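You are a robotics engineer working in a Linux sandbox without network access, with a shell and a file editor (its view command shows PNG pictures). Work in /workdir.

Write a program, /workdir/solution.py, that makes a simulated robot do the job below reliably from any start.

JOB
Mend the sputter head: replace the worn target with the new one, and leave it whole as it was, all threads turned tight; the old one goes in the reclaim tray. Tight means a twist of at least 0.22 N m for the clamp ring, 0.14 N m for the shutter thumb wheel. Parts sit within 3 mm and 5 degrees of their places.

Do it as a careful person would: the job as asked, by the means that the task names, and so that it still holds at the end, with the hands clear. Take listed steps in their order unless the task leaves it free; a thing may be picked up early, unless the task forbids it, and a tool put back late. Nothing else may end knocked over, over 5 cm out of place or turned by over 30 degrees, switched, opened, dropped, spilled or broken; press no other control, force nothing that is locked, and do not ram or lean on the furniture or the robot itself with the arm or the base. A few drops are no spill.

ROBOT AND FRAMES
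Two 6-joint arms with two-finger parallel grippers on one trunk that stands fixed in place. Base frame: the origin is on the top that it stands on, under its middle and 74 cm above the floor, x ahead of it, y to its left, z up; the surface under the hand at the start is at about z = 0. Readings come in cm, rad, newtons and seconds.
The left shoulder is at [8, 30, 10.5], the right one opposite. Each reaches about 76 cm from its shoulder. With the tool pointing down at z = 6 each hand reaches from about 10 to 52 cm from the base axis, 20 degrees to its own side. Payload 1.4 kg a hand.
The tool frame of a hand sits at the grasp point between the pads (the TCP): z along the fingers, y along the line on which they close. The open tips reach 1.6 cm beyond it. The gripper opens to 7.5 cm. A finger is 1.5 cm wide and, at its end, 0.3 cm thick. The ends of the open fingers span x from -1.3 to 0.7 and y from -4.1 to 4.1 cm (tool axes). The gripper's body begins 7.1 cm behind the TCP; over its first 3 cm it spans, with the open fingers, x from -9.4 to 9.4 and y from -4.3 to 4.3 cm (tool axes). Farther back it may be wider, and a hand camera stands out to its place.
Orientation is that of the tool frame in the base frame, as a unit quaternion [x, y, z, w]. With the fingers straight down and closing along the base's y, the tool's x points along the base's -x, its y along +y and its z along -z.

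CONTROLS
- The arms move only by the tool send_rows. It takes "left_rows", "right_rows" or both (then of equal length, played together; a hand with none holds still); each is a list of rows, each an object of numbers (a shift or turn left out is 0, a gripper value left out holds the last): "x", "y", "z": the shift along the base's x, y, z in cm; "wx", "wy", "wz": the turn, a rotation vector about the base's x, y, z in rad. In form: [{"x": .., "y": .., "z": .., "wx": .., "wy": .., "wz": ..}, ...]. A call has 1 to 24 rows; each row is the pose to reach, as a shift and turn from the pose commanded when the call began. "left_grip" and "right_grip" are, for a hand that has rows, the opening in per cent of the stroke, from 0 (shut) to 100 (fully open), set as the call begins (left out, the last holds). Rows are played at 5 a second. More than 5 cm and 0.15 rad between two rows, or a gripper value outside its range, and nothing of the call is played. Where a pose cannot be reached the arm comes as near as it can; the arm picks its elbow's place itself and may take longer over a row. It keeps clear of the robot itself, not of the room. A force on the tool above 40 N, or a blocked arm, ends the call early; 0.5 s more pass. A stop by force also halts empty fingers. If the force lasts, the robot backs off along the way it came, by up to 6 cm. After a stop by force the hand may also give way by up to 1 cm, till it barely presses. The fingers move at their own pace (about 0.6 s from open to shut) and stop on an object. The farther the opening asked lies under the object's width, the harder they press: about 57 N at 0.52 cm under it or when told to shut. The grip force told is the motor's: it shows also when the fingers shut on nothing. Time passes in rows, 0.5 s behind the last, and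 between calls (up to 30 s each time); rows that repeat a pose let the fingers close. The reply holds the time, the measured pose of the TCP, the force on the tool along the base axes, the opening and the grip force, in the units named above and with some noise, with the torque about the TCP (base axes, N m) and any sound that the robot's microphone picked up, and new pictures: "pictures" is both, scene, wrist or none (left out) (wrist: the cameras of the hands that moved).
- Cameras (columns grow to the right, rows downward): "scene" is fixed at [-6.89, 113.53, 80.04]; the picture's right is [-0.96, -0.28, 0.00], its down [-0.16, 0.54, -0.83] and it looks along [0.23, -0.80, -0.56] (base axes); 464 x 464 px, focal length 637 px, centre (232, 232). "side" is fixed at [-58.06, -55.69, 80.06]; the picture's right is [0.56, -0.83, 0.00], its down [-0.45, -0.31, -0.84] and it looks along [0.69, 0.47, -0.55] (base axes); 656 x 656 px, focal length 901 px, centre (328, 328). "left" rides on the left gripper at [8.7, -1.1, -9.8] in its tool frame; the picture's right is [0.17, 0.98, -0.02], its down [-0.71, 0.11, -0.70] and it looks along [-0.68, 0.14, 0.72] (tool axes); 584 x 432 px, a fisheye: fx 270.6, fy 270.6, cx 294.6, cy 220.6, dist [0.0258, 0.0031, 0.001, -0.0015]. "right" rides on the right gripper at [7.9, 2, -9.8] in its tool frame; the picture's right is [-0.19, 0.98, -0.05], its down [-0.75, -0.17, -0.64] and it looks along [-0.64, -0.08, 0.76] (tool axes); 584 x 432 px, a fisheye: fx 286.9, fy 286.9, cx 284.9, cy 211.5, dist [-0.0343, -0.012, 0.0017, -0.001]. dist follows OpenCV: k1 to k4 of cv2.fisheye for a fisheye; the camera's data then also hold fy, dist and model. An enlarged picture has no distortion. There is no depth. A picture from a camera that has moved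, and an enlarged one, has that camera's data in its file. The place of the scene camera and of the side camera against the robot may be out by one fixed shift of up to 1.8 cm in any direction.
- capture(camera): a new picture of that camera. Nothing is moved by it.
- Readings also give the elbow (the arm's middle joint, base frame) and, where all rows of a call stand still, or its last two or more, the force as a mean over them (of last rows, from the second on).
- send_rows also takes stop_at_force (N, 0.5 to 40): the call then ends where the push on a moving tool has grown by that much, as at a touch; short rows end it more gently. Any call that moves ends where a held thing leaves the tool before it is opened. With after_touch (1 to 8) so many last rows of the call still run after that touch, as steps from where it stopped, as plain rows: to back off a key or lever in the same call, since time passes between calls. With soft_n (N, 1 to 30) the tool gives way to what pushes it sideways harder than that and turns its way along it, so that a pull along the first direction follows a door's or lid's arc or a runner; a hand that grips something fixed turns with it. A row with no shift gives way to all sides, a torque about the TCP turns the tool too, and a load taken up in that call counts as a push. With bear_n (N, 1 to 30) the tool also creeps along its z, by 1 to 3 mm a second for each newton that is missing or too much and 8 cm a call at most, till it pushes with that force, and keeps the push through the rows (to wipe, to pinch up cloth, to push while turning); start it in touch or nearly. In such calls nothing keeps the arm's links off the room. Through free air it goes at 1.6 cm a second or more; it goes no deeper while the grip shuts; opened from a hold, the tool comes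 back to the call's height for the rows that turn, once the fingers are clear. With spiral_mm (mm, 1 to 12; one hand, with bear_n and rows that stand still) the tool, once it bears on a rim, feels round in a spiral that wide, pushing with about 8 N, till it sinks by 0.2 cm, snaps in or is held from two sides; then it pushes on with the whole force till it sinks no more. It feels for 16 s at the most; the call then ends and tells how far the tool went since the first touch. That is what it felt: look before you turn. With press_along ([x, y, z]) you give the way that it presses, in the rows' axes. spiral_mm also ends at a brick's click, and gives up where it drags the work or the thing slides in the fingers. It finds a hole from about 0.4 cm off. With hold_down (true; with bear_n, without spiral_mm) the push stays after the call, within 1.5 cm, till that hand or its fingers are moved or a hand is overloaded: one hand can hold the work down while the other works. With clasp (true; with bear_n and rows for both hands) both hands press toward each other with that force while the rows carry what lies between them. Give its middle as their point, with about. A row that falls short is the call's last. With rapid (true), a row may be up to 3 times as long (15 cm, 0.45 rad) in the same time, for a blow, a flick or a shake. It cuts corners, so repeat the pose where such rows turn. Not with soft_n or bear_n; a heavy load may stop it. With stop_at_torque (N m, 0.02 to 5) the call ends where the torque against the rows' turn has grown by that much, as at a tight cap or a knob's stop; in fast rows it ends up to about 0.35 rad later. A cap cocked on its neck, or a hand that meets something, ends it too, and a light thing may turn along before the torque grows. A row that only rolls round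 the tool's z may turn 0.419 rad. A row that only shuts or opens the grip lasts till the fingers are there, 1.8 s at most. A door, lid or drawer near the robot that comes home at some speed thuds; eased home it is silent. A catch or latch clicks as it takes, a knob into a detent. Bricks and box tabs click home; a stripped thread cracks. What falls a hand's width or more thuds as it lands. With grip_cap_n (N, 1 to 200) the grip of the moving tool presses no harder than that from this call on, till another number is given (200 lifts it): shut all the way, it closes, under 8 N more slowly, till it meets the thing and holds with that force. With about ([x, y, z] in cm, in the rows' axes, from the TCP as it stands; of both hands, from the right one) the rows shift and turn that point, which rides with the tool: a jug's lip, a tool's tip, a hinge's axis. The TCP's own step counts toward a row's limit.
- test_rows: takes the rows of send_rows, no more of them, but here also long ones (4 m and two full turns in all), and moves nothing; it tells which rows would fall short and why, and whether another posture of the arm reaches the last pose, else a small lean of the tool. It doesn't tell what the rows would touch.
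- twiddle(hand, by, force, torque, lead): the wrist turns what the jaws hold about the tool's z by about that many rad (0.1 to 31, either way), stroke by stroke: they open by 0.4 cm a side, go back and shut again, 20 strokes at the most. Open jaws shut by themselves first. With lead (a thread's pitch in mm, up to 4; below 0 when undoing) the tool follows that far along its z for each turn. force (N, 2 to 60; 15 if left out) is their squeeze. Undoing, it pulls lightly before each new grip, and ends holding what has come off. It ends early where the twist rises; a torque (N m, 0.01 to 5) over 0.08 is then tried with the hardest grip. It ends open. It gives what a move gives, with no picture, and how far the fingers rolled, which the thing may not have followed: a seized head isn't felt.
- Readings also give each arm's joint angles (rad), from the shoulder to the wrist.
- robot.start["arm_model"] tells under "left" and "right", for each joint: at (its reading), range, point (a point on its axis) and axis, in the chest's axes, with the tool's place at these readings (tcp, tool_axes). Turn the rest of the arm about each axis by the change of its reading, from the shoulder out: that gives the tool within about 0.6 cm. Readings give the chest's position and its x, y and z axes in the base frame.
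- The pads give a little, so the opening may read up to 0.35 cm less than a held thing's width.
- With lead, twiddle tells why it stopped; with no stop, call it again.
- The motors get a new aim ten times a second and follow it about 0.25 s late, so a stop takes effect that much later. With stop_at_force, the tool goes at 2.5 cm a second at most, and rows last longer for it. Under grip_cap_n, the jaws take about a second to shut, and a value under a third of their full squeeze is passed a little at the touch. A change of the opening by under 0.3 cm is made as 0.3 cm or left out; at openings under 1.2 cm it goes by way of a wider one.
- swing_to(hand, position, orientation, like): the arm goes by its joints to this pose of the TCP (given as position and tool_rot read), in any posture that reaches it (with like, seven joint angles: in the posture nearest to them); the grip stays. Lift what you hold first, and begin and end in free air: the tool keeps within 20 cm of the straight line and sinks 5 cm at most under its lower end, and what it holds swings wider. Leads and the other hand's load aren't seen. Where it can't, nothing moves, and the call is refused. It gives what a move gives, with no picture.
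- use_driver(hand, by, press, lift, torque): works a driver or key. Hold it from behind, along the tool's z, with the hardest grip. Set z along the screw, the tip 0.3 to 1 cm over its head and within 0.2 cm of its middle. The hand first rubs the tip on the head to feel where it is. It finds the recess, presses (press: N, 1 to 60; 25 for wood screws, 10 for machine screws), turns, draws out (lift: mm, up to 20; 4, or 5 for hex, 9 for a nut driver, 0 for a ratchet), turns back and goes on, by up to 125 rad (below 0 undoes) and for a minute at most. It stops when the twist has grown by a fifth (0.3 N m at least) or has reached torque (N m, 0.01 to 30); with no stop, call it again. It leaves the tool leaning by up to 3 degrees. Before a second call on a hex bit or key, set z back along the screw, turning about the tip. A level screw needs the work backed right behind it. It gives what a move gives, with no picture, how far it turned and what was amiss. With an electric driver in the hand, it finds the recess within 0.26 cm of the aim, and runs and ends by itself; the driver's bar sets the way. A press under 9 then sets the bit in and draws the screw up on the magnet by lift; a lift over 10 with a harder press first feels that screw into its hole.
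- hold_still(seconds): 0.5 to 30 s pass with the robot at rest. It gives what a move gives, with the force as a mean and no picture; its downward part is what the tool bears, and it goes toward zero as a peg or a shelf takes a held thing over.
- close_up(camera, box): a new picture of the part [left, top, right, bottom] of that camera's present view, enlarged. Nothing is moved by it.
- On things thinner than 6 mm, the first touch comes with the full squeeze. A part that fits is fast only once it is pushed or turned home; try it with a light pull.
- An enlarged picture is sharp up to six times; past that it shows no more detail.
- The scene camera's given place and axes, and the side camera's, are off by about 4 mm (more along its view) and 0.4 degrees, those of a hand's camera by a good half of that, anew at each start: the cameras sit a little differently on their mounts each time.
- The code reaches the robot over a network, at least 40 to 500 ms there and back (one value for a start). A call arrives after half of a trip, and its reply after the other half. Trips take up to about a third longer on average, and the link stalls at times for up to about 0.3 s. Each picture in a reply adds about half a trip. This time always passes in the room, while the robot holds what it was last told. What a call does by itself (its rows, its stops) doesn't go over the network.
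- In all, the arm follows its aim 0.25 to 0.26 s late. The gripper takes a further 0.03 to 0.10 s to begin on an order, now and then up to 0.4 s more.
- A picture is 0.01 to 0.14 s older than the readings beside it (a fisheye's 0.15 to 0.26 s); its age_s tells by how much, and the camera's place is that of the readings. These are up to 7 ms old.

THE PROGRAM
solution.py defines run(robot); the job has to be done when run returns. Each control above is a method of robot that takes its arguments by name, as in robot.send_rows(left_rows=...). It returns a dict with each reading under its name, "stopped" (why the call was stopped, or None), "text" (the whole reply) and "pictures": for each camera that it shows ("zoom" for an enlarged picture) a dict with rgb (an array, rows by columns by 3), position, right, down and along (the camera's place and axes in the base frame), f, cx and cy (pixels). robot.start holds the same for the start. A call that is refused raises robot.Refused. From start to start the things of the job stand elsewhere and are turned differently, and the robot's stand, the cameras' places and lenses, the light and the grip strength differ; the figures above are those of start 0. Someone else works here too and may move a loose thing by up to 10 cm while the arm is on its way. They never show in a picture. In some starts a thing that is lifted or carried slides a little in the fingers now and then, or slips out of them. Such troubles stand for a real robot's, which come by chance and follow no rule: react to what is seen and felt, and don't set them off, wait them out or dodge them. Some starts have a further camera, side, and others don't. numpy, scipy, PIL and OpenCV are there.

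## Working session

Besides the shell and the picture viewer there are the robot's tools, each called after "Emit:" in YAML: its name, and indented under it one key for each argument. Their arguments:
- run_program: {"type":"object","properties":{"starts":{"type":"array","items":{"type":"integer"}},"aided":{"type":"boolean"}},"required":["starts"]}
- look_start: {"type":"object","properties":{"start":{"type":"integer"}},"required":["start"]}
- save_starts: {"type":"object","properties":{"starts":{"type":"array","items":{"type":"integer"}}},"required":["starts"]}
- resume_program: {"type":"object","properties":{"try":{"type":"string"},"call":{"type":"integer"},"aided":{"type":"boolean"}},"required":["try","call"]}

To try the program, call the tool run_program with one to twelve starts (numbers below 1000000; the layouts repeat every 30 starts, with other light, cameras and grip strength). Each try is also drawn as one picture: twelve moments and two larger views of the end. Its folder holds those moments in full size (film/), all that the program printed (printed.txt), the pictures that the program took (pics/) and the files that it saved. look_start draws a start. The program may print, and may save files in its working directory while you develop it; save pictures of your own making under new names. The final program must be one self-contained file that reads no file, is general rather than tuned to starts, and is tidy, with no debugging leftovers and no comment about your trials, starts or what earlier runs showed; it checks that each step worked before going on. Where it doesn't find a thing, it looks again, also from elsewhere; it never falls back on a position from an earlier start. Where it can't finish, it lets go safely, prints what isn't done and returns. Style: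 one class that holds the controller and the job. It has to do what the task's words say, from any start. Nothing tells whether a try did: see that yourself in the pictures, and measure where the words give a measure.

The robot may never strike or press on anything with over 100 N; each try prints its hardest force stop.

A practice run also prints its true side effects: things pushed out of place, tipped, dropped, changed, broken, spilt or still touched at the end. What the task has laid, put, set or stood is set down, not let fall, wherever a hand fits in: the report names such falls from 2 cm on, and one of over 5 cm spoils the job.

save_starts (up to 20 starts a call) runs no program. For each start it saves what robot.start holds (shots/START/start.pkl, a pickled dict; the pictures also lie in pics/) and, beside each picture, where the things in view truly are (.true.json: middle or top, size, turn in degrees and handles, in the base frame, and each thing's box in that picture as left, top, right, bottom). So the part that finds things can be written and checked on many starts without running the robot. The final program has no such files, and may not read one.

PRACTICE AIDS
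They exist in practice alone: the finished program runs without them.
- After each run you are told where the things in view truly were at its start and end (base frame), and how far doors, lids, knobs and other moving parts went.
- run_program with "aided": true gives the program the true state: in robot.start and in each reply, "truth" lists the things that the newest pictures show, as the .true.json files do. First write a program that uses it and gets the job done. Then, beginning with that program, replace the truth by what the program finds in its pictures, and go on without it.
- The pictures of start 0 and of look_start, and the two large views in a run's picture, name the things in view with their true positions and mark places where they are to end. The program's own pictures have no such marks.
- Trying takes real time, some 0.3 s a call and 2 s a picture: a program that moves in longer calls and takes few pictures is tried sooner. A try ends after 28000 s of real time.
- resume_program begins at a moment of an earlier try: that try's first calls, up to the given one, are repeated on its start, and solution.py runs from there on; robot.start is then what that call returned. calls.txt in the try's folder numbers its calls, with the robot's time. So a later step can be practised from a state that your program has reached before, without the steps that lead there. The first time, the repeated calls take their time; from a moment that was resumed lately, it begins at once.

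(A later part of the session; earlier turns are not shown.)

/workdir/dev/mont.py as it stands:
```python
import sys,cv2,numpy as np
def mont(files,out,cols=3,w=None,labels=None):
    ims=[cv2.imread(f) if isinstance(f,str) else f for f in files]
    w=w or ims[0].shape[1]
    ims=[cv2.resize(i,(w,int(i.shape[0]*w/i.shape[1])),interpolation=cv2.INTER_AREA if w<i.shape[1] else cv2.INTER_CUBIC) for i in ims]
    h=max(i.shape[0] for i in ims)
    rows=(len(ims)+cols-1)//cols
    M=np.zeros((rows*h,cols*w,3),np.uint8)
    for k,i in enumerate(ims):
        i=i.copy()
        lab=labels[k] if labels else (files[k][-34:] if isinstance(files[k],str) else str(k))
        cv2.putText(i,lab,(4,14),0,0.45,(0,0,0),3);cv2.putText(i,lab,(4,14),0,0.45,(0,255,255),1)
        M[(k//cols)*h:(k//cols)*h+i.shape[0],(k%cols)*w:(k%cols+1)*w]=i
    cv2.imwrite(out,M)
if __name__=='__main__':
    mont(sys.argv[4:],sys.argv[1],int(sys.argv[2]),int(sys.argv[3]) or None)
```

```bash
cd /workdir && head -50 runs/014_start0/log.txt | cut -c1-200
```

```text
#282 t=0   fit head 0.204 d [ 0.44 -0.55 -0.17] [-0.9 -1.1  0.3]
#282 t=0   fit head 0.618 d [ 0.38 -0.99  0.1 ] [  0.2  -0.3 -21.4]
#282 t=0 True [26.05 15.84  0.02 -1.28  0.96] ([26.4, 15.2, 6.0], -73.0, 0, [0.0, 12.0])
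#282 t=0 plan_grip left worn target -> 1.0 ([21.8, 0.2, 0.6], -74.0, 0, [0.0, 1.2])
#285 t=428.2   fit target 0.672 d [-0.02  0.01  0.16] [-0.2  0.3 -0. ]
#286 t=429.6   settle 1 [-0.05 -0.04  0.06] [ 0.1  0.2 -0.2]
#287 t=430.8   settle 1 [-0.01 -0.01  0.02] [ 0.2 -0.  -0.1]
#290 t=434.1   fit target 0.644 d [-0.06 -0.02  0.08] [-0.1 -0.3 -0.2]
#290 t=434.1 pick left worn target -> True ([21.6, 0.4, 1.6], -74.0, 1, [0.9, 2.2])
#292 t=438.9   fit target 0.626 d [ 0.06 -0.03  0.02] [-0. -0. -0.]
#293 t=440.2   settle 1 [-0.02 -0.02  0.12] [ 0.2  0.2 -0.2] load-seat [-0.03 -0.02  1.18] ([26.4, 15.3, 6.2], -80.0, 0, [5.6, 6.8])
#294 t=440.2   fit head 0.591 d [-0.09 -0.1   0.04] [-0.1  0.2 -0. ]
#295 t=441.4   settle 1 [-0.04  0.14 -0.01] [ 0.3  0.2 -0.1] load-seat [-0.05  0.15  0.75] ([26.3, 15.4, 5.8], -80.0, 0, [5.2, 6.4])
#300 t=445.3   settle 5 [ 0.05 -0.01  0.07] [ 0.1  0.1 -0.2] load-seat [ 0.05 -0.01  0.63] ([26.4, 15.2, 5.7], -80.0, 0, [5.1, 6.3])
#302 t=451.9   WIGGLE [0.04 0.04 0.27] ([26.4, 15.2, 5.4], -80.0, 0, [4.7, 6.0])
#303 t=457.0   WIGGLE [0.09 0.1  0.28] ([26.4, 15.2, 5.4], -80.0, 1, [4.7, 6.0])
#304 t=462.2   WIGGLE [0.05 0.04 0.26] ([26.4, 15.2, 5.4], -80.0, 0, [4.7, 6.0])
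#305 t=467.4   WIGGLE [0.04 0.03 0.27] ([26.4, 15.2, 5.4], -80.0, 1, [4.7, 6.0])
#307 t=468.8   fit target 0.633 d [0.01 0.   0.01] [-0.1 -0.  -0. ]
#309 t=470.7   settle 2 [-0.01  0.08 -0.  ] [ 0.1 -0.1  0.1] load-seat [-0.    0.08  1.05] ([26.4, 15.3, 6.1], -80.0, 0, [5.5, 6.7])
#310 t=470.7   fit head 0.577 d [ 0.01 -0.01  0.14] [-0.1 -0.   0.1]
#311 t=471.9   settle 1 [-0.04 -0.03 -0.01] [-0.1  0.1 -0. ] load-seat [-0.05 -0.04  0.74] ([26.3, 15.2, 5.9], -80.0, 0, [5.3, 6.6])
#316 t=475.8   settle 5 [-0.01  0.01  0.11] [-0.1 -0.3 -0.1] load-seat [-0.    0.01  0.66] ([26.4, 15.2, 5.8], -80.0, 0, [5.1, 6.4])
#318 t=482.3   WIGGLE [0.06 0.07 0.24] ([26.4, 15.2, 5.4], -80.0, 0, [4.7, 6.0])
#319 t=487.6   WIGGLE [ 0.   -0.03  0.24] ([26.4, 15.2, 5.4], -80.0, 0, [4.7, 6.0])
#320 t=492.8   WIGGLE [0.03 0.04 0.24] ([26.4, 15.2, 5.4], -80.0, 0, [4.7, 6.0])
#321 t=498.0   WIGGLE [0.02 0.01 0.25] ([26.4, 15.2, 5.4], -80.0, 1, [4.7, 6.0])
#323 t=499.4   fit target 0.633 d [ 0.08 -0.02 -0.01] [ 0.  -0.1 -0.1]
#323 t=499.4   settle 0 [-0.05  0.03  0.2 ] [ 0.1  0.2 -0.3] load-seat [-0.06  0.04  1.25] ([26.3, 15.3, 6.3], -80.0, 0, [5.7, 6.9])
#324 t=499.4   fit head 0.583 d [ 0.02 -0.08  0.13] [-0.1  0.  -0.1]
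#325 t=500.9   settle 1 [ 0.07 -0.    0.37] [-0.1 -0.2 -0.2] load-seat [ 0.08 -0.01  1.12] ([26.5, 15.2, 6.3], -80.0, 0, [5.7, 6.9])
#326 t=501.9   settle 1 [-0.01 -0.02  0.06] [-0.2 -0.   0.1] load-seat [-0.   -0.02  0.62] ([26.4, 15.2, 5.8], -79.0, 0, [5.2, 6.4])
#327 t=503.3 insert left -> True
#330 t=505.6   fit target 0.73 d [-0.03  0.07  0.07] [0.3 0.2 0. ]
#330 t=505.6 seated [-0.03  0.07  0.07  0.01  0.    0.  ] ([26.4, 15.2, 5.1], -79.0, 0, [4.5, 5.8]) ([26.4, 15.2, 6.0], -73.0, 0, [0.0, 12.0])
#330 t=505.6 CHECKPOINT worn target
#330 t=505.6 plan_grip left clamp ring -> 1.0 ([23.8, 37.5, 1.0], 117.0, 0, [0.0, 2.0])
#333 t=512.6   fit ring 0.605 d [-0.23 -0.29  0.1 ] [0.4 0.6 0. ]
#334 t=513.9   settle 1 [0.01 0.09 0.05] [-0.2 -0.1  0.2]
#336 t=516.0   settle 2 [-0.01 -0.01 -0.13] [ 0.1  0.2 -0.3]
#339 t=519.6   fit ring 0.584 d [ 0.06 -0.03  0.04] [-0.   0.1 -0.1]
#339 t=519.6 pick left clamp ring -> True ([23.7, 37.5, 2.1], 118.0, 1, [1.1, 3.1])
#342 t=526.4   fit ring 0.614 d [ 0.06 -0.06 -0.03] [-0.1 -0.   0.1]
#343 t=527.7   settle 1 [-0.06  0.06 -0.07] [0.  0.3 0.2] load-seat [-0.06  0.06  2.3 ] ([26.3, 15.3, 7.3], 16.0, 0, [6.3, 8.3])
#344 t=527.7   fit head 0.572 d [ 0.07 -0.1   0.04] [-0.8 -0.3 -0.2]
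#345 t=529.0   settle 1 [-0.04  0.04 -0.01] [0.2 0.1 0.1] load-seat [-0.04  0.05  2.06] ([26.4, 15.2, 7.1], 16.0, 0, [6.1, 8.1])
#346 t=529.7   settle 1 [-0.02 -0.03  0.02] [-0.2 -0.2 -0.3] load-seat [-0.01 -0.03  1.89] ([26.4, 15.1, 6.9], 15.0, 0, [5.9, 7.9])
#348 t=532.5   settle 1 [-0.02  0.04  0.59] [-0.1 -0.2 -0.4] load-seat [-0.02  0.03  0.29] ([26.4, 15.2, 5.3], 15.0, 0, [4.4, 6.3])
#348 t=532.5 insert left -> True
#351 t=535.1   fit ring 0.632 d [-0.03  0.05  0.4 ] [0.1 0.2 0. ]
```

```bash
cd /workdir && grep -E '^#(29[5-9]|30[0-6]|31[6-9]|32[5-9]) ' runs/014_start0/calls.log | cut -c1-200; cat > solution.py <<'EOF'
def run(robot):
    def tr(r): return [(t['centre'],t['yaw'],t['tilt'],t['foot_top_z']) for t in r.get('truth',[]) if 'worn' in t['name']]
    robot.close_up(camera='left',box=[232,136,335,221])
    robot.close_up(camera='side',box=[300,290,360,350])
    for i in range(6):
        r=robot.send_rows(left_rows=[{'z':-0.3}]);print(r['left_position'],r['left_wrist_force'],r['stopped'],tr(r))
    robot.close_up(camera='left',box=[232,136,335,221])
    r=robot.send_rows(left_rows=[{'z':1},{'z':2}])
    r=robot.send_rows(left_rows=[{}]*3,left_grip=55);print(r['left_position'],r['left_wrist_force'],r['stopped'],tr(r))
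    robot.close_up(camera='left',box=[232,136,335,221])
EOF
```

```text
#295 t=441.4 send_rows {'left_rows': 1} p=[25.57, 15.15, 7.22] F=[0.4, -1.8, -0.1] T=[0.0, 0.0, -0.01] gap=3.02/27.7 q6=-0.487 
#296 t=442.2 send_rows {'left_rows': 1} p=[25.6, 15.01, 6.89] F=[0.9, -0.4, -1.4] T=[0.05, -0.02, 0.0] gap=3.02/28.0 q6=-0.483 
#297 t=443.0 send_rows {'left_rows': 1} p=[25.52, 15.03, 6.9] F=[-1.3, 1.3, -1.9] T=[0.0, -0.04, -0.04] gap=3.02/28.1 q6=-0.483 
#298 t=443.7 send_rows {'left_rows': 1} p=[25.63, 14.97, 7.08] F=[-1.0, 1.1, -0.9] T=[0.03, -0.02, -0.01] gap=3.02/28.3 q6=-0.482 
#299 t=444.5 send_rows {'left_rows': 1} p=[25.65, 14.97, 7.08] F=[-0.8, -0.4, 0.0] T=[-0.01, -0.02, 0.01] gap=3.02/28.5 q6=-0.487 
#300 t=445.3 send_rows {'left_rows': 1} p=[25.61, 14.93, 7.09] F=[0.1, 0.2, -0.8] T=[-0.03, -0.03, 0.01] gap=3.02/28.1 q6=-0.485 
#301 t=446.7 send_rows {'left_rows': 4} p=[25.65, 14.92, 6.73] F=[-0.4, -0.6, 3.7] T=[0.02, -0.11, -0.05] gap=3.02/28.4 q6=-0.485 
#302 t=451.9 send_rows {'left_rows': 23} p=[25.66, 15.06, 6.73] F=[0.0, -0.5, 2.9] T=[0.06, 0.03, -0.02] gap=3.02/27.9 q6=-0.489 
#303 t=457.0 send_rows {'left_rows': 23} p=[25.67, 15.07, 6.73] F=[0.7, -1.2, 3.3] T=[0.05, 0.07, 0.04] gap=3.02/28.3 q6=-0.485 
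#304 t=462.2 send_rows {'left_rows': 23} p=[25.66, 15.06, 6.72] F=[0.0, 0.5, 3.4] T=[0.08, 0.05, -0.05] gap=3.02/28.7 q6=-0.492 
#305 t=467.4 send_rows {'left_rows': 23} p=[25.66, 15.07, 6.73] F=[-2.8, 0.2, 2.2] T=[0.11, 0.01, -0.02] gap=3.02/27.8 q6=-0.49 
#306 t=468.8 send_rows {'left_rows': 4} p=[25.59, 15.11, 7.72] F=[-0.5, -0.3, -1.0] T=[0.02, -0.04, 0.0] gap=3.02/27.9 q6=-0.489 
#316 t=475.8 send_rows {'left_rows': 1} p=[25.57, 14.95, 7.18] F=[2.9, -1.7, -0.4] T=[0.04, -0.01, -0.01] gap=3.02/28.2 q6=-0.482 
#317 t=477.1 send_rows {'left_rows': 4} p=[25.6, 14.9, 6.78] F=[2.5, -1.0, 4.3] T=[-0.03, 0.06, -0.04] gap=3.02/28.7 q6=-0.482 
#318 t=482.3 send_rows {'left_rows': 23} p=[25.66, 15.04, 6.73] F=[-1.3, -0.4, 2.7] T=[0.09, 0.02, 0.0] gap=3.02/27.8 q6=-0.49 
#319 t=487.6 send_rows {'left_rows': 23} p=[25.64, 15.0, 6.74] F=[4.5, -1.7, 6.6] T=[0.06, 0.17, -0.07] gap=3.02/28.4 q6=-0.492 
#325 t=500.9 send_rows {'left_rows': 1} p=[25.7, 14.95, 7.72] F=[0.7, -0.2, -0.2] T=[0.01, 0.01, -0.03] gap=3.02/28.3 q6=-0.483 
#326 t=501.9 send_rows {'left_rows': 2} p=[25.64, 14.97, 7.2] F=[3.6, -3.0, 0.8] T=[0.0, 0.0, -0.03] gap=3.02/28.3 q6=-0.478 
#327 t=503.3 send_rows {'left_rows': 4} p=[25.64, 14.95, 6.74] F=[1.6, 0.1, 4.6] T=[-0.02, -0.02, -0.03] gap=3.02/28.5 q6=-0.476 
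#328 t=504.4 send_rows {'left_grip': 55.8, 'left_rows': 3} p=[25.66, 14.97, 6.77] F=[-0.5, 0.5, 0.9] T=[0.02, 0.01, 0.01] gap=4.21/0.1 q6=-0.478 
#329 t=505.6 send_rows {'left_rows': 3} p=[25.67, 15.02, 8.28] F=[-0.3, -0.4, -1.3] T=[0.0, 0.0, 0.02] gap=4.21/0.1 q6=-0.48 
```

Emit:
resume_program:
  try: "014_start0"
  call: 302
  aided: true

```text
start 0: the program ran to its end; ended at 459 s after 12 calls; force stops 0; side effects: the hand isn't clear of spu base; picture: runs/015_start0/film.png
truly, at the start (base frame, cm): head flange middle [26.0, 16.2, 6.0], turned -52.0 degrees; new target middle [27.0, 47.1, 1.4], turned -43.0 degrees; aperture ring middle [26.0, 16.2, 7.0], turned -52.0 degrees; shutter middle [27.4, 14.5, 8.8], turned -52.0 degrees; friction collar middle [29.6, 11.7, 10.1], turned -52.0 degrees; cathode shield middle [26.0, 16.2, 4.1], turned -52.0 degrees; shutter thumb wheel middle [29.6, 11.6, 11.2], turned -52.0 degrees; spu scrap top [21.7, -12.3, 0.4], turned -79.0 degrees; orange duster middle [36.6, -24.6, 2.1], its own corners [[35.8, -22.5, 0.1], [34.6, -33.4, 0.3], [32.1, -17.9, 1.1], [40.2, -14.6, 0.1]], 18% lying open; leaflet middle [49.2, 16.6, 13.1], turned -103.0 degrees; spares board middle [31.5, 46.9, 0.4], turned -105.0 degrees; reclaim tray middle [21.7, -12.3, 1.2], turned -79.0 degrees; jar lid middle [68.4, -8.4, 8.0], turned 54.0 degrees; sample jar middle [68.4, -8.4, 4.2], turned 54.0 degrees; code reader book-in key middle [79.2, 13.8, 2.9], slid to -0.0 (shut 0.0, open 0.3)
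truly, at the end (base frame, cm): head flange middle [26.4, 15.2, 6.0], turned -73.0 degrees; new target middle [27.0, 47.1, 1.4], turned -43.0 degrees; aperture ring middle [14.4, 7.8, 5.6], turned -43.0 degrees; shutter middle [32.1, 36.1, 0.8], turned -1.0 degrees; friction collar middle [29.7, 30.3, 0.4], turned -9.0 degrees; clamp ring middle [23.8, 37.5, 1.0], turned 117.0 degrees; cathode shield middle [14.4, 7.8, 2.7], turned -43.0 degrees; shutter thumb wheel middle [24.7, 30.3, 0.7], turned 148.0 degrees; worn target middle [26.4, 15.2, 5.1], turned -80.0 degrees; spu scrap top [21.7, -12.3, 0.4], turned -79.0 degrees; orange duster middle [36.6, -24.6, 2.1], its own corners [[35.8, -22.5, 0.1], [34.6, -33.4, 0.3], [32.1, -17.9, 1.1], [40.2, -14.6, 0.1]], 18% lying open; leaflet middle [49.2, 16.6, 13.1], turned -103.0 degrees; reclaim tray middle [21.7, -12.3, 1.2], turned -79.0 degrees; spares board middle [31.5, 46.9, 0.4], turned -105.0 degrees; jar lid middle [68.4, -8.4, 8.0], turned 54.0 degrees; sample jar middle [68.4, -8.4, 4.2], turned 54.0 degrees
truly, parts that move: code reader book-in key slides from 0 (shut) to 3 (open) mm: -0 at the start, -0 to -0 on the way, -0 at the end
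[25.67, 15.05, 6.72] [1.1, -0.4, 8.2] None [([26.4, 15.2, 5.4], -80.0, 0, [4.7, 6.0])]
[25.67, 15.05, 6.71] [1.6, -1.5, 11.0] None [([26.4, 15.2, 5.4], -80.0, 0, [4.7, 6.0])]
[25.65, 15.03, 6.69] [3.3, -0.4, 12.5] None [([26.4, 15.2, 5.4], -80.0, 1, [4.7, 6.0])]
[25.63, 15.05, 6.68] [-0.3, 0.3, 14.3] None [([26.4, 15.2, 5.4], -80.0, 1, [4.7, 6.0])]
[25.63, 15.05, 6.66] [-1.2, -0.2, 17.5] None [([26.4, 15.2, 5.4], -80.0, 1, [4.7, 6.0])]
[25.62, 15.06, 6.65] [-0.1, 1.1, 20.1] None [([26.4, 15.2, 5.4], -80.0, 1, [4.7, 6.1])]
[25.71, 14.97, 6.41] [0.6, -1.2, 0.6] None [([26.4, 15.2, 5.1], -80.0, 0, [4.5, 5.8])]
```

```bash
cd /workdir && python3 dev/mont.py v/a.jpg 4 500 $(ls runs/015_start0/pics/*zoom.png | tail -4)
```

```text
(no output)
```

View /workdir/v/a.jpg

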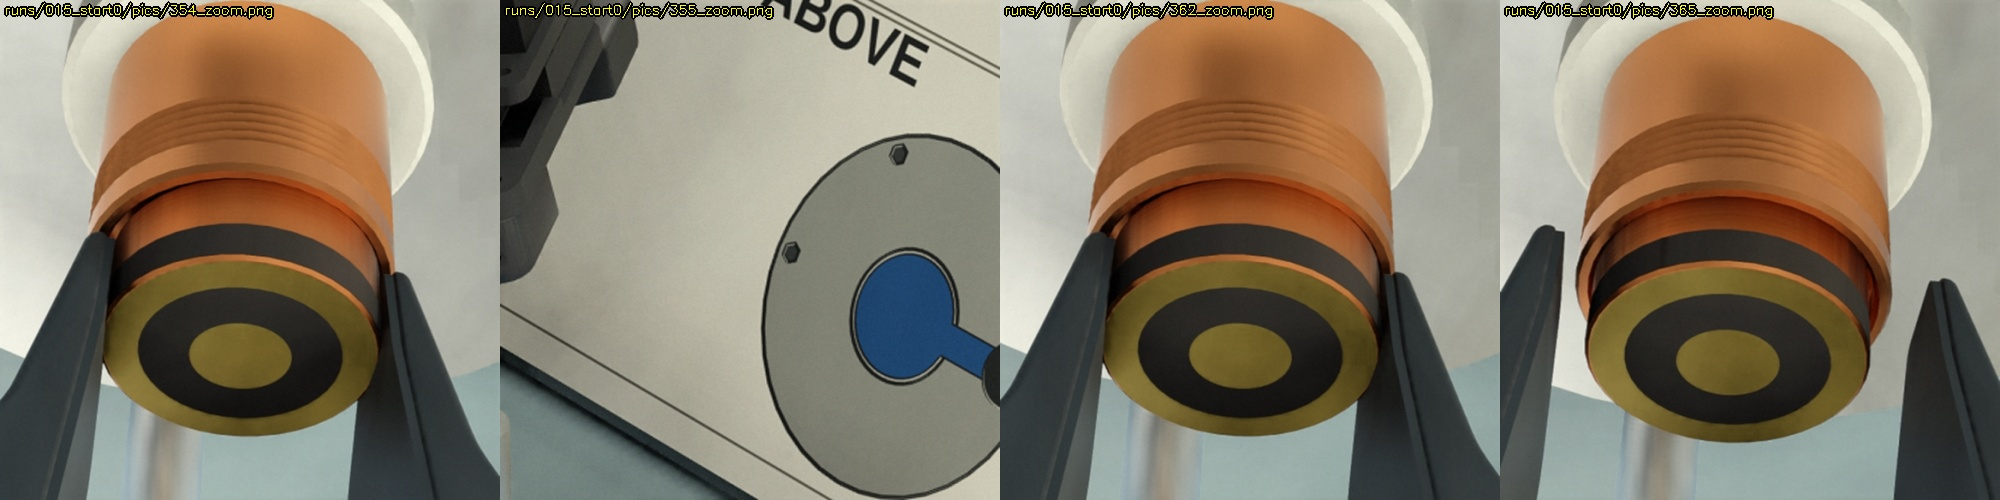

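```bash
cd /workdir && wc -l src/*.py dev/*.py && cat dev/build.sh && cat src/00_head.py src/10_model.py src/20_class.py
```

```text
    76 src/00_head.py
    65 src/10_model.py
   133 src/20_class.py
   263 src/30_vision.py
    92 src/40_measure.py
   130 src/45_plan.py
   114 src/50_motion.py
   167 src/60_steps.py
    27 dev/a1.py
    27 dev/ba.py
    35 dev/ba2.py
    38 dev/ctl.py
  1040 dev/job.py
    45 dev/kin.py
    16 dev/mont.py
    22 dev/t1.py
     8 dev/t2.py
    31 dev/t3.py
    35 dev/t4.py
    29 dev/t5.py
    15 dev/t6.py
    24 dev/t7.py
     8 dev/t8.py
   179 dev/vis.py
   108 dev/wrap.py
  2727 total
#!/bin/bash
cd /workdir && cat src/[0-9]*.py > dev/job.py
"""Replace the worn target of the sputter head and build the head up again.

Lengths are in cm and poses are 4 x 4 matrices in the base frame. The arms' readings are
some degrees off, so the hand cameras keep measuring the head's outline and a Kalman filter
learns the joints' offsets, the cameras' mounts and the head's place and size from that.
"""
from types import SimpleNamespace as Record

import cv2
import numpy as np
from scipy.spatial import ConvexHull
from scipy.spatial.transform import Rotation


def rot(vector):
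    return Rotation.from_rotvec(vector).as_matrix()


def frame(place=(0, 0, 0), turn=(0, 0, 0)):
    """A pose from a place and a rotation vector or matrix."""
    pose = np.eye(4)
    pose[:3, :3] = turn if np.ndim(turn) == 2 else rot(turn)
    pose[:3, 3] = place
    return pose


def apply(pose, points):
    return np.asarray(points, float) @ pose[:3, :3].T + pose[:3, 3]


def nudged(pose, step):
    """The pose shifted by step[:3] and turned about its own origin by step[3:]."""
    return frame(pose[:3, 3] + step[:3], rot(step[3:]) @ pose[:3, :3])


def between(start, end):
    """The step that nudges start to end."""
    turn = Rotation.from_matrix(end[:3, :3] @ start[:3, :3].T).as_rotvec()
    return np.r_[end[:3, 3] - start[:3, 3], turn]


def raised(pose, height):
    return frame((0, 0, height)) @ pose


def swung(pose, point, turn):
    """The pose turned about a point by a rotation vector."""
    return frame(point, turn) @ frame(-np.asarray(point, float)) @ pose


def heading(pose):
    return np.arctan2(pose[1, 0], pose[0, 0])


def tilt(pose):
    return np.arccos(np.clip(pose[2, 2], -1, 1))


def wrapped(angle):
    return (angle + np.pi) % (2 * np.pi) - np.pi


def tube(radius, low, high, edges="", bore=0.0, x=0.0, y=0.0):
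    """An upright ring. Edges that show: t top, b bottom, s sides, i the bore's top."""
    return Record(kind="tube", x=x, y=y, radius=radius, bore=bore, low=low, high=high, edges=edges)


def block(length, width, low, high, edges="", x=0.0):
    """A box along x. Edges that show: t and b lengthwise, e across the top, s upright."""
    return Record(kind="block", x=x, y=0.0, length=length, width=width, low=low, high=high,
                  edges=edges)


inv = np.linalg.inv
norm = np.linalg.norm

# The head and its parts, for a flange 15 cm across. The post stands on the head's x axis.
POST_X = 6.125
POST_TOP = 12.49
BODY = [
    tube(7.476, 0, 1.135, "ts"), tube(7.33, 1.135, 1.25),
    *[tube(0.41, 1.25, 1.52, "tb", x=6.74 * np.cos(a), y=6.74 * np.sin(a))
      for a in np.radians([60, 120, 180])],
    tube(0.64, 1.25, 8.52, "ts", x=POST_X), block(0.76, 0.76, 8.52, 9.8, "s", x=POST_X),
    tube(0.31, 9.8, 12.3, "s", x=POST_X), tube(0.197, 12.3, POST_TOP, "t", x=POST_X),
    tube(2.492, 1.25, 2.0, "ts"), tube(1.854, 2.065, 4.69, "bs"),
    tube(1.825, 4.69, 5.05, "tsi", 1.714),
]
# Each part: its solids from its own foot up; the (x, z) of that foot on the head; the width that
# the fingers meet; and, above its foot, where the fingertips end and where it comes clear.
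PARTS = {
    "thumb wheel": Record(
        shape=[tube(0.9, 0, 0.46, "", 0.33), tube(1.383, 0.46, 1.32, "tbs", 0.33),
               tube(1.27, 1.32, 1.39, "i", 0.33)],
        seat=(POST_X, 10.99), width=2.7, tips=0.3, clear=1.5),
    "friction collar": Record(
        shape=[tube(1.185, 0, 0.9, "tbs", 0.36)],
        seat=(POST_X, 10.07), width=2.3, tips=0.15, clear=2.42),
    "shutter": Record(
        shape=[tube(1.033, 0, 1.54, "tbs", 0.45), block(2.7, 1.375, 0, 0.26, "tb", x=-2.38),
               tube(2.565, 0, 0.265, "tb", x=-POST_X)],
        seat=(POST_X, 8.525), width=2.03, tips=0.55, clear=3.97),
    "shield": Record(
        shape=[tube(2.813, 0, 5.65, "tbs", 1.49), tube(2.37, 5.725, 6.56, "tsi", 1.49)],
        seat=(0, 1.39), width=5.6, tips=3.9, clear=4.9),
    "clamp ring": Record(
        shape=[tube(2.312, 0, 1.93, "bs", 1.9), tube(2.205, 1.74, 2.045, "ti", 1.418)],
        seat=(0, 4.227), width=4.55, tips=0.6, clear=1.75),
    "worn target": Record(
        shape=[tube(1.625, 0.04, 1.23, "tbs"), tube(1.175, 1.23, 1.28, "t"),
               tube(0.59, 1.23, 1.28, "t")],
        seat=(0, 4.7), width=3.22, tips=0.55, clear=0.37),
    "new target": Record(
        shape=[tube(1.625, 0.04, 1.23, "tbs"), tube(1.5, 1.23, 1.28)],
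        seat=(0, 4.7), width=3.22, tips=0.55, clear=0.37),
}
SHUTTER_DROOP = 0.0275
TORQUES = {"clamp ring": 0.22, "thumb wheel": 0.14}
THREAD_DEPTH = 0.4
CARRY_GRIP = 30

# The arms: sizes of the links and the joints' ranges, counted from the square posture.
HANDS = ("left", "right")
SHOULDER = {"left": np.array([6.0, 30.0, 10.5]), "right": np.array([6.0, -30.0, 10.5])}
SHOULDER_OUT, UPPER_ARM, FOREARM, WRIST_DROP = 2.0, 26.4, (24.5, 6.0), 7.4
WRIST_IN_TOOL = np.array([-4.4, 0.0, -16.63])
JOINT_LOW = np.array([-2.5, -1.5, -1.15, -3.0, -1.4, -2.02])
JOINT_HIGH = np.array([2.5, 2.0, 1.4, -0.05, 1.4, 2.02])
DOWN = np.diag([-1.0, 1.0, -1.0])
OPEN = 7.5
TIP = 1.6
# Cuts through a finger: tool z, rear and front x, inner and outer face from the pad.
FINGER = [(TIP, -0.6, 0.45, 0.0, 0.25), (-1.2, -2.9, 0.65, 0.05, 0.65), (-6.3, -8.5, 1.0, 0.3, 2.5)]

LEANS = (0.2, 0.3, 0.1, 0.45, 0.0, 0.6)

# The map of the table: its corner (x, y), its cell, its size in cells, and how high things lie.
MAP_CORNER, MAP_CELL, MAP_SIZE = np.array([-6.0, -70.0]), 0.4, (190, 350)
CLUTTER_HEIGHT = 4.5


class SputterHeadJob:
    """Controls both arms and does the repair. A step that can't be done raises RuntimeError."""

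    def __init__(self, robot):
        self.robot = robot
        self.reply = robot.start
        self.arms = {}
        for index, hand in enumerate(HANDS):
            read = self.read_pose(hand)
            camera = self.view_of(robot.start["pictures"][hand]).pose
            self.arms[hand] = Record(
                read=read, aim=read, mount=inv(read) @ camera, slack=0.0, held=None, hold=None,
                gap=robot.start[hand + "_finger_gap"], first=5 + 18 * index, looks=0, felt=False)
        # Head (x, y, z, yaw, size), then for each arm: joint offsets, camera mount, local drift.
        self.drift = np.array([0.06] * 3 + [0.0025] * 3)
        arm = np.r_[0.04, 0.012, 0.012, 0.02, 0.06, 0.05, [0.25] * 3, [0.003] * 3, self.drift]
        self.state = np.r_[0, 0, 0, 0, 1.0, np.zeros(36)]
        self.doubt = np.diag(np.r_[1.5, 1.5, 0.7, 0.1, 0.04, arm, arm] ** 2)
        self.mounted = ["worn target", "clamp ring", "shield", "shutter", "friction collar",
                        "thumb wheel"]
        self.lying = {}

    # ---------------------------------------------------------------- kinematics

    @staticmethod
    def forward(hand, joints):
        pose = frame(SHOULDER[hand], (0, 0, joints[0]))
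        pose = pose @ frame((SHOULDER_OUT, 0, 0), (0, joints[1], 0))
        pose = pose @ frame((0, 0, UPPER_ARM), (0, joints[2], 0))
        pose = pose @ frame((FOREARM[0], 0, FOREARM[1]), (0, joints[3], 0))
        pose = pose @ frame((0, 0, -WRIST_DROP), (joints[4], 0, 0))
        return pose @ frame(turn=rot((0, 0, joints[5])) @ DOWN) @ frame(-WRIST_IN_TOOL)

    @staticmethod
    def inverse(hand, pose):
        wrist = apply(pose, WRIST_IN_TOOL) - SHOULDER[hand]
        base = np.arctan2(wrist[1], wrist[0])
        hand_turn = Rotation.from_matrix(rot((0, 0, -base)) @ pose[:3, :3] @ DOWN)
        pitch, side, roll = hand_turn.as_euler("YXZ")
        out = norm(wrist[:2]) + WRIST_DROP * np.sin(pitch) - SHOULDER_OUT
        up = wrist[2] + WRIST_DROP * np.cos(pitch)
        fore = norm(FOREARM)
        cosine = (out ** 2 + up ** 2 - UPPER_ARM ** 2 - fore ** 2) / (2 * UPPER_ARM * fore)
        bend = np.arccos(np.clip(cosine, -1, 1))
        shoulder = np.arctan2(out, up) - np.arctan2(fore * np.sin(bend),
                                                    UPPER_ARM + fore * np.cos(bend))
        elbow = bend - np.arctan2(*FOREARM)
        return np.array([base, shoulder, elbow, pitch - shoulder - elbow, side, roll])

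    def offsets(self, hand, state=None):
        """What the joints truly stand at beyond their readings."""
        arm = self.arms[hand]
        state = self.state if state is None else state
        return state[arm.first:arm.first + 6] + [arm.slack, 0, 0, 0, 0, 0]

    def tool(self, hand, state=None):
        """Where the tool truly is."""
        arm = self.arms[hand]
        state = self.state if state is None else state
        pose = self.forward(hand, self.inverse(hand, arm.read) + self.offsets(hand, state))
        return nudged(pose, state[arm.first + 12:arm.first + 18])

    def camera(self, hand, state=None):
        """Where the hand's camera truly is."""
        arm = self.arms[hand]
        state = self.state if state is None else state
        return self.tool(hand, state) @ nudged(arm.mount, state[arm.first + 6:arm.first + 12])

    def joints_for(self, hand, pose):
        """The joint readings at which the tool truly has this pose."""
        first = self.arms[hand].first
        drift = self.state[first + 12:first + 18]
        return self.inverse(hand, nudged(pose, -drift)) - self.offsets(hand)

    def reserve(self, hand, pose):
        """How far the joint nearest to its end is from it; below zero the pose is out of reach."""
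        joints = self.joints_for(hand, pose)
        return min((joints - JOINT_LOW).min(), (JOINT_HIGH - joints).min())

    def eased(self, hand, pose):
        """The pose, leaning outward as much as the wrist needs to get there."""
        out = pose[:2, 3] - SHOULDER[hand][:2]
        axis = np.array([out[1], -out[0], 0]) / norm(out)
        for _ in range(60):
            joints = self.joints_for(hand, pose)
            excess = max(joints[3] - JOINT_HIGH[3], JOINT_LOW[2] - joints[2])
            if excess <= 0:
                break
            pose = swung(pose, pose[:3, 3], axis * np.clip(0.6 * excess, 0.002, 0.03))
        return pose

    @staticmethod
    def hand_pose(tips, yaw, lean):
        """The tool pose with the fingertips at tips and the camera on the side of yaw."""
        turn = rot((0, 0, yaw + np.pi)) @ rot((0, -lean, 0)) @ DOWN
        return frame(tips, turn) @ frame((0, 0, -TIP))

    # ---------------------------------------------------------------- the head

    def head(self, state=None):
        state = self.state if state is None else state
        return frame(state[:3], (0, 0, state[3]))

    @property
    def size(self):
        return self.state[4]

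    def seat(self, name):
        """The pose of a part in its place on the head."""
        x, z = PARTS[name].seat
        return self.head() @ frame((x * self.size, 0, z * self.size))

    def head_shape(self):
        """The solids of the head with the parts that are on it now."""
        shape = list(BODY)
        for name in self.mounted:
            x, z = PARTS[name].seat
            for solid in PARTS[name].shape:
                lift = z + (SHUTTER_DROOP * solid.x if name == "shutter" else 0)
                shape.append(Record(**{**vars(solid), "x": solid.x + x, "low": solid.low + lift,
                                       "high": solid.high + lift}))
        return shape

    @staticmethod
    def finger_shape(gap):
        shape = []
        for side in (-1, 1):
            cuts = [[(x, side * (gap / 2 + face), z) for x in (rear, front) for face in faces]
                    for z, rear, front, *faces in FINGER]
            shape += [Record(kind="hull", planes=ConvexHull(low + high).equations)
                      for low, high in zip(cuts, cuts[1:])]
        return shape
```

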